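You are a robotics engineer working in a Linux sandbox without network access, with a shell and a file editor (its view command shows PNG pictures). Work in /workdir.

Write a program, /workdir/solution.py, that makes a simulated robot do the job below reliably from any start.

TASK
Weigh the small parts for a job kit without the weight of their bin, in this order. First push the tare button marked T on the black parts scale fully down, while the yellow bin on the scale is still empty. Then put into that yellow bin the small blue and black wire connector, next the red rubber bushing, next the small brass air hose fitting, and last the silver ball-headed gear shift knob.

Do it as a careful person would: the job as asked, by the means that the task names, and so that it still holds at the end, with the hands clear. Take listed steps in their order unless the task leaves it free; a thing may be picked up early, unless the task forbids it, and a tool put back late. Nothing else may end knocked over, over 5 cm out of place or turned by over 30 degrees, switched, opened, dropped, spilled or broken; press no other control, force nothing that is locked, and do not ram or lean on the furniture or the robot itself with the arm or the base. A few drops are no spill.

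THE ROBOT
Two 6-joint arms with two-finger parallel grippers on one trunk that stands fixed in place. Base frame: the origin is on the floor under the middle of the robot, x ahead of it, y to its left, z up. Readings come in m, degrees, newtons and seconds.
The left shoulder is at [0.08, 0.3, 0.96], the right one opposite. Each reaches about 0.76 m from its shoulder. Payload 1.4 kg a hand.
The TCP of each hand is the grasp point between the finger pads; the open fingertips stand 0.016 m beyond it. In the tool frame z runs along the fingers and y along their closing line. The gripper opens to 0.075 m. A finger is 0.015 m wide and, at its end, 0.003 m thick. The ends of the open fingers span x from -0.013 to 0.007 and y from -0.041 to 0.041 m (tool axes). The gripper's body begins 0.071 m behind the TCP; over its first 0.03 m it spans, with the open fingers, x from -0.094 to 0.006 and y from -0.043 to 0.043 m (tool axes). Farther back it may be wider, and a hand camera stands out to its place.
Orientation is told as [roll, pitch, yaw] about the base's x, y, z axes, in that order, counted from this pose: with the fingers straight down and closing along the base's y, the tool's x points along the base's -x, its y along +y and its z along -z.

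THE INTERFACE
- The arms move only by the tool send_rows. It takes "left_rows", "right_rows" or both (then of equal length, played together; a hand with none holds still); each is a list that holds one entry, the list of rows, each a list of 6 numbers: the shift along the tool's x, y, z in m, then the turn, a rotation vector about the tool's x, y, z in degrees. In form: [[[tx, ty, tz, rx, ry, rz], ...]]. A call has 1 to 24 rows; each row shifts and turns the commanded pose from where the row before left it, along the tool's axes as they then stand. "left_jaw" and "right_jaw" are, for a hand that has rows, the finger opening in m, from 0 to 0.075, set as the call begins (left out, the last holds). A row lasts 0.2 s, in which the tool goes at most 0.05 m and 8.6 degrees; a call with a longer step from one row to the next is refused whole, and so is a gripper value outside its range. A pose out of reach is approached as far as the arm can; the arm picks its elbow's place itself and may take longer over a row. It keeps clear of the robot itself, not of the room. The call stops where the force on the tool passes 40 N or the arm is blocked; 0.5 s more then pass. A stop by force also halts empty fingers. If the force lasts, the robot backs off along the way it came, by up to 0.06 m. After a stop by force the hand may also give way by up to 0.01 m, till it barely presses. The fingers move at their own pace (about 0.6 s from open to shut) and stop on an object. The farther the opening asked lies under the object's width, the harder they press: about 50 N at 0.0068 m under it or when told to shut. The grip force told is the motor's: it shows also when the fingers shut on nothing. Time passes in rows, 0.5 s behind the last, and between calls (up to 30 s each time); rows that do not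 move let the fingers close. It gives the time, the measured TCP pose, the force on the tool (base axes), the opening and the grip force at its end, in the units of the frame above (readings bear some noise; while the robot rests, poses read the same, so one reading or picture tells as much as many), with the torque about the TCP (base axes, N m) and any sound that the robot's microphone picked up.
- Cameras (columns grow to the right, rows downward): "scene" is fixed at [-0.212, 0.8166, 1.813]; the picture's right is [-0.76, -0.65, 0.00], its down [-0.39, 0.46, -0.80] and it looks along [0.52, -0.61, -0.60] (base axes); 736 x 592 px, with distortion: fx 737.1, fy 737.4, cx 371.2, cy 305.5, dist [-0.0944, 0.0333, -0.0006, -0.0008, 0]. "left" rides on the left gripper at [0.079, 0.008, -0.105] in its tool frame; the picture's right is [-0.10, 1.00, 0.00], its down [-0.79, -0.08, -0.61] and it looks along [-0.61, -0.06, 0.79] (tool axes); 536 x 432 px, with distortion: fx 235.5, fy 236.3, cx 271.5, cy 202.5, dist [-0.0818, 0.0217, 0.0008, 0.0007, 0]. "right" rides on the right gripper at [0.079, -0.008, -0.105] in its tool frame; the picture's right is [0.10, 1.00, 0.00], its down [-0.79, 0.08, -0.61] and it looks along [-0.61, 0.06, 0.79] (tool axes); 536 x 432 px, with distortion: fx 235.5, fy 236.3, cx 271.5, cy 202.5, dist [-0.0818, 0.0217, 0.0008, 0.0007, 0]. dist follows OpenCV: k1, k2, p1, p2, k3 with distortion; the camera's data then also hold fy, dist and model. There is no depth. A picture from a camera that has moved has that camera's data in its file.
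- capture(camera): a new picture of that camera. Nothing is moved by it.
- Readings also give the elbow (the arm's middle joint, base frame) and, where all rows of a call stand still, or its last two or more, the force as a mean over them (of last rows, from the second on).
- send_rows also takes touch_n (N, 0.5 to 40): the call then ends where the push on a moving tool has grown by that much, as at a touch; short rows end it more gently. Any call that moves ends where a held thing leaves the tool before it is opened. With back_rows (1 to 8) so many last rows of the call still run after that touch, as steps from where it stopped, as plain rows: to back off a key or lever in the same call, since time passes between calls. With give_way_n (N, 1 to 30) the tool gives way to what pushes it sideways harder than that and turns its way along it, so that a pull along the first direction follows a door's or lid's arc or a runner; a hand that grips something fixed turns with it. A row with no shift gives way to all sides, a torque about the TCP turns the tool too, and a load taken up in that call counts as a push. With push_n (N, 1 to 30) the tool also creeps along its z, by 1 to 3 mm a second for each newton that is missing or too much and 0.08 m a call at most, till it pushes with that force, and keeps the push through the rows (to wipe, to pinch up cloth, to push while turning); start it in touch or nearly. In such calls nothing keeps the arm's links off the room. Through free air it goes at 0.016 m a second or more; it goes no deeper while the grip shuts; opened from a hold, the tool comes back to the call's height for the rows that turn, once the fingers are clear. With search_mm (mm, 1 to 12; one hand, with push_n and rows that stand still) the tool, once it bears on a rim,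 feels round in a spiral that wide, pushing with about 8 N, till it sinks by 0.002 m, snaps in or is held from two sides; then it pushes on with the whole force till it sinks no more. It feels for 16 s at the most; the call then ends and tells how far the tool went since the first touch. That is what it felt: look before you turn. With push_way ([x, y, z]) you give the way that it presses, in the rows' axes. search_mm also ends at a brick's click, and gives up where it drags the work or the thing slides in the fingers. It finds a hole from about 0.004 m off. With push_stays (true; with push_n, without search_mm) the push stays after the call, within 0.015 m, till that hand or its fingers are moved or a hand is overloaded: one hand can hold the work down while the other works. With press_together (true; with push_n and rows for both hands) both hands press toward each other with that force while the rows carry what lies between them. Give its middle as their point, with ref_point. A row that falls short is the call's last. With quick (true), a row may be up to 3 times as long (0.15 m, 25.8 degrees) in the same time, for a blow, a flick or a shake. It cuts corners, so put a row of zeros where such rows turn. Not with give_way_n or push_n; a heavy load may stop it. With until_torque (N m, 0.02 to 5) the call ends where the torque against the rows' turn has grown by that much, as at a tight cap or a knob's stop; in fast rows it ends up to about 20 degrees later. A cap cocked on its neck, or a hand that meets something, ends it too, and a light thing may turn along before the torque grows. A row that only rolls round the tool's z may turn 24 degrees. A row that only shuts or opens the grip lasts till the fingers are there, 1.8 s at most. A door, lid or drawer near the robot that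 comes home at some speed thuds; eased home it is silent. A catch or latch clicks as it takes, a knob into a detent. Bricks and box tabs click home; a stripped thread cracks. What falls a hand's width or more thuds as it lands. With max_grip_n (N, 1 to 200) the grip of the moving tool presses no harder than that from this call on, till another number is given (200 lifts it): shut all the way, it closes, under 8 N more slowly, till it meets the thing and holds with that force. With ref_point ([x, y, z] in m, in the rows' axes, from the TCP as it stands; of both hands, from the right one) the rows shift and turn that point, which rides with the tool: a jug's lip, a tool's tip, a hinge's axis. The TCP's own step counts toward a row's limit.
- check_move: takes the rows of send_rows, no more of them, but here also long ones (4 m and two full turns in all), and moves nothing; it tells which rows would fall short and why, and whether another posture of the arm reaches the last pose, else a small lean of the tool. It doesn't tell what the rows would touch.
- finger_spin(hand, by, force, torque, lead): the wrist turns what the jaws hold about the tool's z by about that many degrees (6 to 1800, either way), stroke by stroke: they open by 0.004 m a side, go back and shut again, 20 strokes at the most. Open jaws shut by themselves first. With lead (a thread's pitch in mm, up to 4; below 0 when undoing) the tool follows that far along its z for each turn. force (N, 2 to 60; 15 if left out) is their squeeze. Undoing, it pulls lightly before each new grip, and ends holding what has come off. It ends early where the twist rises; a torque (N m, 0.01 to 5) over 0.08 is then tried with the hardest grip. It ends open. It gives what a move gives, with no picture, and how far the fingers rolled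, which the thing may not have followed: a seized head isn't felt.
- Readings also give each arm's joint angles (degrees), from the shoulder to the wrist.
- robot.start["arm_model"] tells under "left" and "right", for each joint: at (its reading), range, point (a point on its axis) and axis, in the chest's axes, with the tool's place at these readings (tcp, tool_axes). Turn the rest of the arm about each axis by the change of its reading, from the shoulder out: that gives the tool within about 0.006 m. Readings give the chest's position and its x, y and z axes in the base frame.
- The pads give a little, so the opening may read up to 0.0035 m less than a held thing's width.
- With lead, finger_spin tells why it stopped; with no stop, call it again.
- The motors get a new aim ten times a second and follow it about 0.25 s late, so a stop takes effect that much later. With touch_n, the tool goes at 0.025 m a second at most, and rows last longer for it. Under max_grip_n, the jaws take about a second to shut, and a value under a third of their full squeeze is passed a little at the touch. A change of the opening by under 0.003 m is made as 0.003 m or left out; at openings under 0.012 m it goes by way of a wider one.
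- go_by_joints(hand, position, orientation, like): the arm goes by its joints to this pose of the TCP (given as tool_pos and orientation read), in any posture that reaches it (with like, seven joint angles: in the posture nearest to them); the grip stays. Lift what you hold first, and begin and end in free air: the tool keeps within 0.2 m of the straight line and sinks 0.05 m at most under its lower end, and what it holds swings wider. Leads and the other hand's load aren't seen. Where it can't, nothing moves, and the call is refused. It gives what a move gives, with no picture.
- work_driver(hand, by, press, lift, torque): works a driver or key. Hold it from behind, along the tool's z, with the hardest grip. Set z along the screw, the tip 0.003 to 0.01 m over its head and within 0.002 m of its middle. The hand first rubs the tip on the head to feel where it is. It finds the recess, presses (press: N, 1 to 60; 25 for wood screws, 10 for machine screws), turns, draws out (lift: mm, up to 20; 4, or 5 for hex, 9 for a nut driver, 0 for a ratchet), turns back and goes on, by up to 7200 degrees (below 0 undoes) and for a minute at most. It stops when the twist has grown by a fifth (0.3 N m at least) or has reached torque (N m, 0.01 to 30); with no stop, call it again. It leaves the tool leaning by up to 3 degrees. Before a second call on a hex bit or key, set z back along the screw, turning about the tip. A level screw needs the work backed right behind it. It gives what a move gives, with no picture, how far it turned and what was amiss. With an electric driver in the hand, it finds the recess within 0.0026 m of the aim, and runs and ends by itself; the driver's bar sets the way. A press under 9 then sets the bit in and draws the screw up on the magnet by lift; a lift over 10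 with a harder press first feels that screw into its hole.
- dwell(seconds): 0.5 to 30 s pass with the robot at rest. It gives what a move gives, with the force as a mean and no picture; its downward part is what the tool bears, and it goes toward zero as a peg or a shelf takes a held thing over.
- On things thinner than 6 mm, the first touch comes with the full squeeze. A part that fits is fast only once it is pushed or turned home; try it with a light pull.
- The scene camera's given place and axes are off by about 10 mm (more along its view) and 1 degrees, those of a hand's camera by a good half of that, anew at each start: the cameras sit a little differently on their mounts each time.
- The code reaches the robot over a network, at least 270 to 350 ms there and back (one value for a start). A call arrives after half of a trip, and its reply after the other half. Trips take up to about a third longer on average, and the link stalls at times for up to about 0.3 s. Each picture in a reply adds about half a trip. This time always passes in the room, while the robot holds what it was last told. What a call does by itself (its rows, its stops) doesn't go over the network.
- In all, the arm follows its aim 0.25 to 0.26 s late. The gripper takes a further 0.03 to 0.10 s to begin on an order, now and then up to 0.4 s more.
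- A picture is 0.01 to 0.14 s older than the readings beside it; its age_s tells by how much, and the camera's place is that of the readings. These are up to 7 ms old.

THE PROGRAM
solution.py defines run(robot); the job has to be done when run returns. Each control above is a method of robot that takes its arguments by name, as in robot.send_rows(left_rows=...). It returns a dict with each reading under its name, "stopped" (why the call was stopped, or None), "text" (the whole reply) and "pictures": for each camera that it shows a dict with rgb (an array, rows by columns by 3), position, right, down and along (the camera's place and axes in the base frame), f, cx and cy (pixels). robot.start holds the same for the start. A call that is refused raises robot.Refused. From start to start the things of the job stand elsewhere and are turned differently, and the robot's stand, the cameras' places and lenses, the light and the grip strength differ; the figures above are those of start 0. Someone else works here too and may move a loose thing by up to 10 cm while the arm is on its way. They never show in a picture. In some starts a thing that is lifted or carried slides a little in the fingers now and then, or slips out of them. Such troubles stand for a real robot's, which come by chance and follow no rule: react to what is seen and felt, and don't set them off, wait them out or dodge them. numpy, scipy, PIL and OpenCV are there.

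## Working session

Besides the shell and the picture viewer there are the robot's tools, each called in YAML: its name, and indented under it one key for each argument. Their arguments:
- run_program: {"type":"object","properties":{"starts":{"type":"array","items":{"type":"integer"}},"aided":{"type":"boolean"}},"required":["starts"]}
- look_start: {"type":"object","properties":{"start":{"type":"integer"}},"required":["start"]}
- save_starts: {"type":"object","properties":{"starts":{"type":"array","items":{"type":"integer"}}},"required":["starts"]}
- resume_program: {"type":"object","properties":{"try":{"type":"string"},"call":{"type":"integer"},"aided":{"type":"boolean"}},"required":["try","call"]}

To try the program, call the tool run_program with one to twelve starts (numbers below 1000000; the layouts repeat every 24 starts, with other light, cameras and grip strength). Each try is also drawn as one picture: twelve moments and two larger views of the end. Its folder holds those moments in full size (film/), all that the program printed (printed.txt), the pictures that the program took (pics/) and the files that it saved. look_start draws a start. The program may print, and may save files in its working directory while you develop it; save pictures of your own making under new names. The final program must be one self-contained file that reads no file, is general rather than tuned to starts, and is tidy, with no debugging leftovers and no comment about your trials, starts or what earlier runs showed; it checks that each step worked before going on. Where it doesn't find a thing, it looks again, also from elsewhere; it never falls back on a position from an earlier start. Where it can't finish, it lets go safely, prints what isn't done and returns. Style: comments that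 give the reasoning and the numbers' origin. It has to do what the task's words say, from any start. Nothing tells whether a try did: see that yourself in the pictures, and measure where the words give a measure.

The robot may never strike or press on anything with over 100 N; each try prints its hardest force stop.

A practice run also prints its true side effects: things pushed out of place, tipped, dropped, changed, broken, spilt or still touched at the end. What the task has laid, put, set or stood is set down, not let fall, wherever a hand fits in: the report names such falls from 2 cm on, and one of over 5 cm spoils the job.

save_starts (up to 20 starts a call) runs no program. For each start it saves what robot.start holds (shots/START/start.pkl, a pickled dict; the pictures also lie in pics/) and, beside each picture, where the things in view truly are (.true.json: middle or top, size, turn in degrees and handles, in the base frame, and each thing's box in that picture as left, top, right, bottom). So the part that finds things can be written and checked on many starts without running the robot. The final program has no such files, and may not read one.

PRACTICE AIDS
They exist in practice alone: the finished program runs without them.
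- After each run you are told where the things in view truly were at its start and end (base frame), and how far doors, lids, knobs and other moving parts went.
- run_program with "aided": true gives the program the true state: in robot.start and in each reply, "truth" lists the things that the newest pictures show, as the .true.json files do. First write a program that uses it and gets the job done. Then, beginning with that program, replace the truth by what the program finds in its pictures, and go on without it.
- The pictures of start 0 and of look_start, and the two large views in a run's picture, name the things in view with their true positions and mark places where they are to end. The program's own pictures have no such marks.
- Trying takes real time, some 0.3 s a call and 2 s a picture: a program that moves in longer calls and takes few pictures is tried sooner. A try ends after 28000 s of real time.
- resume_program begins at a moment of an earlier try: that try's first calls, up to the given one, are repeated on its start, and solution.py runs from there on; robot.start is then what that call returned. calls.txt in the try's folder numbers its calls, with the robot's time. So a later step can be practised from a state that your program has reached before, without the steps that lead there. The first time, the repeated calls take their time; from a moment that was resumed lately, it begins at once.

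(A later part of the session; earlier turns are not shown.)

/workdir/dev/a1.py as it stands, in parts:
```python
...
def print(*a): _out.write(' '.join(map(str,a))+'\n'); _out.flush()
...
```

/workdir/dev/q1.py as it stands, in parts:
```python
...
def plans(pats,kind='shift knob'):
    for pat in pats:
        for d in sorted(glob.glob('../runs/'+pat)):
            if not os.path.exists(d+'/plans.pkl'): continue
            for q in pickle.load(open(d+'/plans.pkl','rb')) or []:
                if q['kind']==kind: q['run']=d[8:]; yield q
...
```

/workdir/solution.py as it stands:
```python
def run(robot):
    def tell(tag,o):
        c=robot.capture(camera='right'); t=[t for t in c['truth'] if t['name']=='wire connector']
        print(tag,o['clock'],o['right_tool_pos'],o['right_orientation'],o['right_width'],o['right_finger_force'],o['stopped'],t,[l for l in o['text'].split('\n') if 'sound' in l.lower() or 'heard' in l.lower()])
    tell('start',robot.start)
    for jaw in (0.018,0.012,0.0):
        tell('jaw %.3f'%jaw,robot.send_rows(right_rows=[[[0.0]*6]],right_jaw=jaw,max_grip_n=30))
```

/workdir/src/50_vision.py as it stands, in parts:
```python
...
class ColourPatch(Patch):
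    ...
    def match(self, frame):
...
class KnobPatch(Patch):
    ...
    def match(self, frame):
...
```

resume_program:
  try: "029_start636163"
  call: 38
  aided: true

```text
start 636163: the program ran to its end; ended at 100 s after 7 calls; force stops 0; side effects: tap connector is still touched; picture: runs/030_start636163/film.png
truly, at the start (base frame, m): parts scale tare button middle [0.494, -0.015, 0.949], slid to -0.0 (shut 0.0, open 0.002); wire connector middle [0.491, -0.131, 0.947], turned 84.0 degrees; parts bin middle [0.598, 0.04, 0.986], turned 180.0 degrees; sway bar bushing middle [0.632, -0.194, 0.943], turned 164.0 degrees; air fitting middle [0.578, 0.257, 0.949], turned -33.0 degrees; shift knob middle [0.528, 0.19, 0.947], turned 36.0 degrees; onboard air compressor middle [0.67, -0.312, 0.984], turned -170.0 degrees; wheel cleaner bottle middle [0.577, 0.513, 1.042], turned -120.0 degrees; parts scale middle [0.58, 0.04, 0.939], turned -90.0 degrees; vacuum floor nozzle middle [0.694, 0.218, 0.673], turned -90.0 degrees
truly, at the end (base frame, m): parts scale tare button middle [0.494, -0.015, 0.949], slid to -0.0 (shut 0.0, open 0.002); wire connector middle [0.484, -0.132, 0.947], turned 70.0 degrees; parts bin middle [0.598, 0.04, 0.986], turned 180.0 degrees; sway bar bushing middle [0.632, -0.194, 0.943], turned 164.0 degrees; shift knob middle [0.528, 0.19, 0.947], turned 36.0 degrees; parts scale middle [0.58, 0.04, 0.939], turned -90.0 degrees; race number card middle [0.653, 0.008, 0.93], its own corners [[0.539, -0.044, 0.931], [0.735, -0.086, 0.93], [0.766, 0.06, 0.93], [0.571, 0.103, 0.93]], 100% lying open; sunglasses middle [0.745, -0.16, 0.95], turned -180.0 degrees; onboard air compressor middle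 [0.67, -0.312, 0.984], turned -170.0 degrees; wheel cleaner bottle middle [0.577, 0.513, 1.042], turned -120.0 degrees; code reader middle [0.804, 0.074, 0.94], turned -100.0 degrees; bench grinder switch middle [0.759, 0.315, 0.961], turned to -0.0 degrees (shut 0.0, open 50.0); race number card middle [0.876, -0.252, 0.93], its own corners [[0.864, -0.365, 0.93], [0.979, -0.201, 0.93], [0.888, -0.138, 0.93], [0.774, -0.303, 0.93]], 100% lying open; bench grinder stone middle [0.845, 0.18, 1.045], turned to 0.0 degrees (shut 0.0, open 360.0)
truly, parts that move: parts scale tare button slides from 0 (shut) to 2 (open) mm: -0 at the start, -0 to 2 on the way, -0 at the end; bench grinder switch turns from 0 (shut) to 50 (open) degrees: -0 at the start, -0 to -0 on the way, -0 at the end; bench grinder stone turns from 0 (shut) to 360 (open) degrees: 0 at the start, 0 to 0 on the way, 0 at the end
start 94.5 [0.4882, -0.1179, 0.9527] [0.4, -32.0, 53.2] 0.032 0.2 None [{'name': 'wire connector', 'centre': [0.491, -0.131, 0.947], 'size': [0.051, 0.02, 0.033], 'yaw': 84.0, 'tilt': 0, 'foot_top_z': [0.93, 0.963]}] []
jaw 0.018 96.4 [0.4893, -0.1182, 0.9534] [0.3, -32.2, 53.0] 0.02 20.1 None [{'name': 'wire connector', 'centre': [0.484, -0.132, 0.947], 'size': [0.051, 0.02, 0.033], 'yaw': 71.0, 'tilt': 1, 'foot_top_z': [0.93, 0.964]}] []
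jaw 0.012 97.8 [0.4897, -0.1179, 0.9533] [0.3, -32.3, 53.1] 0.02 26.4 None [{'name': 'wire connector', 'centre': [0.484, -0.132, 0.947], 'size': [0.051, 0.02, 0.033], 'yaw': 70.0, 'tilt': 1, 'foot_top_z': [0.93, 0.964]}] []
jaw 0.000 99.3 [0.4897, -0.1179, 0.9533] [0.3, -32.3, 53.1] 0.02 26.6 None [{'name': 'wire connector', 'centre': [0.484, -0.132, 0.947], 'size': [0.051, 0.02, 0.033], 'yaw': 70.0, 'tilt': 1, 'foot_top_z': [0.93, 0.964]}] []
```

```bash
cd /workdir; cat src/[0-9]*.py > solution.py; python - <<'E'
import glob,re
from collections import defaultdict
S=defaultdict(list)
for f in sorted(glob.glob('/workdir/runs/02[2-9]_*/out.txt')):
    n=int(f.split('start')[1].split('/')[0]); kind=None; plans=[]
    for l in open(f):
        if l.startswith('LOCATE'): kind=l.split()[2]; plans=[]
        m=re.match(r'  plan price (\S+) w(\d+) open\d+ (.*) cpu',l)
        if m: plans.append((float(m[1]),m[2],m[3]))
        if l.startswith('  gripped') or 'shut on nothing' in l:
            w=float(l.split()[1])*1000 if 'gripped' in l else -1
            S[kind,min(plans)[1]].append((round(w),n%24,min(plans)[2]))
from collections import Counter
for k,v in S.items():
    print(k,sorted(Counter(x[0] for x in v).items()))
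print([x for x in S['connector','8'] if not 5<=x[0]<=9])
print([x for x in S['fitting','12']+S['fitting','11'] if not 9<=x[0]<=13])
E
```

```text
('connector', '8') [(-1, 1), (6, 12), (7, 44), (9, 2), (10, 4), (19, 3), (20, 1)]
('bushing', '33') [(26, 17), (27, 42), (32, 2), (33, 3), (34, 1)]
('fitting', '11') [(11, 5), (12, 54), (15, 2), (16, 1)]
('knob', '32') [(-1, 2), (32, 5), (33, 84), (35, 1)]
('fitting', '12') [(15, 1), (18, 2)]
[(19, 5, 'right h-18 t38 r-3 room52'), (10, 15, 'right h9 t26 r-7 room30'), (19, 0, 'right h3 t33 r0 room47'), (10, 4, 'right h22 t29 r1 room44'), (10, 17, 'right h-5 t20 r20 room19'), (20, 1, 'right h-2 t9 r87 room6'), (10, 10, 'right h34 t46 r-10 room33'), (-1, 19, 'right h49 t33 r-5 room42'), (19, 5, 'right h-19 t39 r4 room53')]
[(15, 18, 'left h2 t51 r0 room70'), (18, 8, 'left h10 t47 r-1 room37'), (18, 6, 'left h6 t46 r1 room54'), (16, 15, 'left h14 t43 r2 room69'), (15, 17, 'left h7 t46 r0 room56'), (15, 2, 'left h9 t47 r-1 room40')]
```

```bash
cd /workdir; for s in 80813 361515 303616 355744 886890; do echo == $s; sed -n '/LOCATE shift/,$p' runs/029_start$s/out.txt | grep -v "look\|match\|panel\|seek\|lower\|None" | cut -c1-150; done; grep "set down" runs/029_start{80813,361515}/out.txt
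```

```text
== 80813
LOCATE shift knob clock 232.0
  located [54, 141, -1] yaw 43 tilt 0 truth [53, 141, -1] yaw 43 tilt 0
  plan price 15.2 w32 open44 left h-32 t56 r16 room22 cpu 3
  plan price 6.2 w32 open56 left h-52 t46 r7 room27 cpu 3
  slideplan price 8.2 left h-15 t55 r8 room14
   aim 0.83 [1, 1, 2]
   aim 0.50 [0, 0, 0]
  GRIP FAILED the jaws shut on nothing
LOCATE shift knob clock 264.6
  located [54, 140, -1] yaw 39 tilt 0 truth [53, 141, -1] yaw 39 tilt 0
  plan price 14.9 w32 open56 left h-31 t56 r16 room23 cpu 2
  plan price 5.9 w32 open56 left h-52 t44 r8 room23 cpu 3
  slideplan price 7.9 left h-31 t56 r16 room23
   aim 0.66 [-1, -1, 1]
   aim 0.68 [2, 2, -1]
  gripped 0.0328 26.6 seat [4, -1, 11]
  SLID to [-13, 164, -1] yaw 39 tilt 0
LOCATE shift knob clock 302.6
  located [-12, 163, -1] yaw 35 tilt 0 truth [-12, 164, -1] yaw 39 tilt 0
  plan price 10.5 w32 open56 left h1 t41 r2 room17 cpu 3
  plan price 6.8 w32 open56 left h-59 t28 r0 room18 cpu 4
  slideplan price 8.8 left h1 t41 r2 room17
   aim 0.76 [0, 1, 0]
   aim 0.59 [1, 2, 2]
  gripped 0.0328 28.7 seat [-3, 0, 6]
  SLID to [-79, 187, -1] yaw 35 tilt 0
LOCATE shift knob clock 349.7
  located [-79, 191, -1] yaw 37 tilt 0 truth [-78, 191, -1] yaw 38 tilt 0
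  plan price 11.0 w32 open56 left h5 t43 r1 room52 cpu 4
  plan price 9.9 w32 open56 right h13 t50 r11 room15 cpu 4
   aim 0.70 [0, 3, 1]
   aim 0.34 [0, 3, 0]
  gripped 0.0328 28.2 seat [-1, -1, 7]
  set down right h27 t50 r16 room18 [11, 4, 45] yaw 48 tilt 4 fall 27
   change 2.77
END 422.1 bin [0.648, -0.06, 0.985] -180.0
== 361515
LOCATE shift knob clock 226.0
  located [62, 163, -1] yaw 9 tilt 0 truth [62, 163, -1] yaw 7 tilt 0
  plan price 24.6 w32 open56 left h-19 t57 r22 room11 cpu 2
  plan price 8.9 w32 open56 left h-59 t52 r8 room21 cpu 2
  slideplan price 10.9 left h-19 t57 r22 room11
   aim 0.71 [1, 0, 2]
   aim 0.44 [2, 2, 1]
  gripped 0.0326 27.9 seat [0, 0, 8]
  SLID to [-3, 188, -1] yaw 9 tilt 0
LOCATE shift knob clock 263.4
  located [-1, 192, -1] yaw 5 tilt 0 truth [-2, 192, -1] yaw 7 tilt 0
  plan price 13.2 w32 open56 left h-38 t44 r0 room18 cpu 3
  plan price 13.8 w32 open56 left h-58 t50 r0 room50 cpu 3
  slideplan price 15.8 left h-18 t49 r0 room33
  plan price 17.9 w32 open56 right h24 t59 r-21 room16 cpu 4
  plan price 10.0 w32 open56 right h60 t46 r-13 room18 cpu 4
  slideplan price 12.0 right h32 t55 r2 room4
   aim 0.71 [0, 2, 2]
   aim 0.44 [-1, 0, -3]
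  gripped 0.0326 27.9 seat [4, 0, 13]
  SLID to [-60, 152, -1] yaw 5 tilt 0
LOCATE shift knob clock 323.9
  located [-60, 154, -1] yaw 7 tilt 0 truth [-60, 153, -1] yaw 7 tilt 0
  plan price 14.1 w32 open56 left h-34 t37 r9 room24 cpu 2
  plan price 11.9 w32 open56 right h48 t44 r-5 room18 cpu 4
   aim 0.62 [-2, 2, 1]
   aim 0.42 [-2, 1, 1]
  gripped 0.033 27.4 seat [-5, 1, 3]
  set down right h10 t43 r8 room6 [5, -46, 51] yaw -38 tilt 9 fall 33
   change 2.75
END 402.3 bin [0.648, -0.11, 0.985] -180.0
== 303616
LOCATE shift knob clock 230.7
  located [49, 155, -1] yaw -80 tilt 0 truth [49, 156, -1] yaw -79 tilt 0
  plan price 14.7 w32 open56 left h-4 t58 r-17 room18 cpu 3
  plan price 9.4 w32 open56 left h25 t53 r-4 room21 cpu 3
  slideplan price 11.4 left h-4 t58 r-17 room18
   aim 0.77 [1, 2, 3]
   aim 0.77 [0, 0, 0]
  gripped 0.0326 30.9 seat [4, 1, 11]
  SLID to [-20, 174, -1] yaw -80 tilt 0
LOCATE shift knob clock 268.8
  located [-14, 175, -1] yaw -77 tilt 0 truth [-15, 176, -1] yaw -79 tilt 0
  plan price 10.9 w32 open56 left h-27 t45 r-15 room20 cpu 3
  plan price 8.3 w32 open56 left h6 t31 r-6 room22 cpu 3
  slideplan price 10.3 left h-27 t45 r0 room21
   aim 0.76 [0, 0, 1]
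   aim 0.54 [1, 3, -1]
  gripped 0.0329 30.6 seat [-5, 0, 5]
  SLID to [-82, 194, -1] yaw -77 tilt 0
LOCATE shift knob clock 311.2
  located [-75, 198, -1] yaw -67 tilt 0 truth [-75, 197, -1] yaw -68 tilt 0
  plan price 12.0 w32 open56 left h-20 t31 r-2 room22 cpu 3
  plan price 15.0 w32 open56 right h48 t57 r-15 room19 cpu 3
   aim 0.90 [0, -1, 0]
   aim 0.75 [0, 0, 0]
  gripped 0.0329 30.8 seat [-3, 0, 5]
  set down left h-56 t64 r29 room6 [-7, 51, 51] yaw -124 tilt 40 fall 33
   change 2.74
END 374.6 bin [0.649, -0.06, 0.985] 180.0
== 355744
LOCATE shift knob clock 231.1
  located [49, 155, -1] yaw -79 tilt 0 truth [49, 156, -1] yaw -79 tilt 0
  plan price 17.1 w32 open56 left h-4 t57 r-25 room12 cpu 3
  plan price 10.3 w32 open56 left h8 t47 r-4 room22 cpu 3
  slideplan price 12.3 left h-9 t61 r22 room20
   aim 0.74 [1, 1, 2]
   aim 0.52 [0, 1, -2]
  gripped 0.0327 30.5 seat [3, 0, 10]
  SLID to [-19, 173, -1] yaw -79 tilt 0
LOCATE shift knob clock 268.3
  located [-10, 176, -1] yaw -63 tilt 0 truth [-10, 177, -1] yaw -67 tilt 0
  plan price 12.0 w32 open56 left h-5 t44 r-3 room19 cpu 3
  plan price 11.1 w32 open56 left h-1 t30 r-6 room20 cpu 4
  slideplan price 13.1 left h-23 t51 r0 room36
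   aim 0.83 [0, 2, 0]
   aim 0.53 [-1, 0, -2]
  gripped 0.0331 30.4 seat [1, 3, 6]
  set down left h-61 t67 r36 room17 [-11, 54, 51] yaw -135 tilt 40 fall 33
   change 2.58
END 336.0 bin [0.648, -0.06, 0.985] -180.0
== 886890
LOCATE shift knob clock 249.3
  located [38, 139, -1] yaw 99 tilt 0 truth [37, 141, -1] yaw 102 tilt 0
  plan price 10.7 w32 open44 left h-42 t53 r16 room59 cpu 7
  plan price 4.6 w32 open56 left h-30 t21 r8 room26 cpu 10
  slideplan price 6.6 left h-22 t53 r0 room61
   aim 0.84 [1, 1, 2]
   aim 0.50 [-1, -1, -1]
  gripped 0.0325 28.6 seat [4, 0, 12]
  SLID to [-28, 162, -1] yaw 99 tilt 0
LOCATE shift knob clock 297.6
  located [-30, 165, -1] yaw 101 tilt 0 truth [-30, 164, -1] yaw 103 tilt 0
  plan price 4.5 w32 open56 left h-32 t17 r17 room18 cpu 9
   aim 0.86 [0, -1, 1]
   aim 0.85 [0, 1, -1]
  gripped 0.0328 28.2 seat [-4, 1, 4]
  set down left h-28 t51 r-25 room53 [-11, 55, 38] yaw 146 tilt 40 fall 20
   change 2.68
END 373.4 bin [0.549, -0.008, 0.985] 180.0
runs/029_start80813/out.txt:  set down right h2 t52 r0 room12 [7, -31, 26] yaw -8 tilt 13 fall 11
runs/029_start80813/out.txt:  set down right h33 t53 r23 room8 [18, 18, 28] yaw -42 tilt 21 fall 11
runs/029_start80813/out.txt:  set down left h-49 t59 r21 room18 [14, 64, 27] yaw -137 tilt 19 fall 12
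runs/029_start80813/out.txt:  set down right h27 t50 r16 room18 [11, 4, 45] yaw 48 tilt 4 fall 27
runs/029_start361515/out.txt:  set down right h11 t47 r11 room17 [12, -49, 26] yaw 109 tilt 12 fall 11
runs/029_start361515/out.txt:  set down right h23 t53 r11 room18 [18, 17, 26] yaw -46 tilt 8 fall 10
runs/029_start361515/out.txt:  set down left h-51 t65 r20 room10 [16, 62, 33] yaw -144 tilt 25 fall 18
runs/029_start361515/out.txt:  set down right h10 t43 r8 room6 [5, -46, 51] yaw -38 tilt 9 fall 33
```

```bash
cd /workdir; wc -l src/*.py; ls runs | tail -20
```

```text
   20 src/00_head.py
  153 src/10_geometry.py
  177 src/20_arm_model.py
  236 src/30_bin.py
   99 src/40_parts.py
  318 src/50_vision.py
  337 src/60_planning.py
  191 src/70_hand.py
  407 src/80_job.py
 1938 total
028_start355744
028_start359537
028_start380096
028_start680773
028_start753972
028_start882243
028_start963412
029_start303616
029_start355744
029_start361515
029_start363630
029_start575744
029_start636163
029_start680773
029_start80813
029_start886890
029_start912256
029_start91945
029_start973303
030_start636163
```

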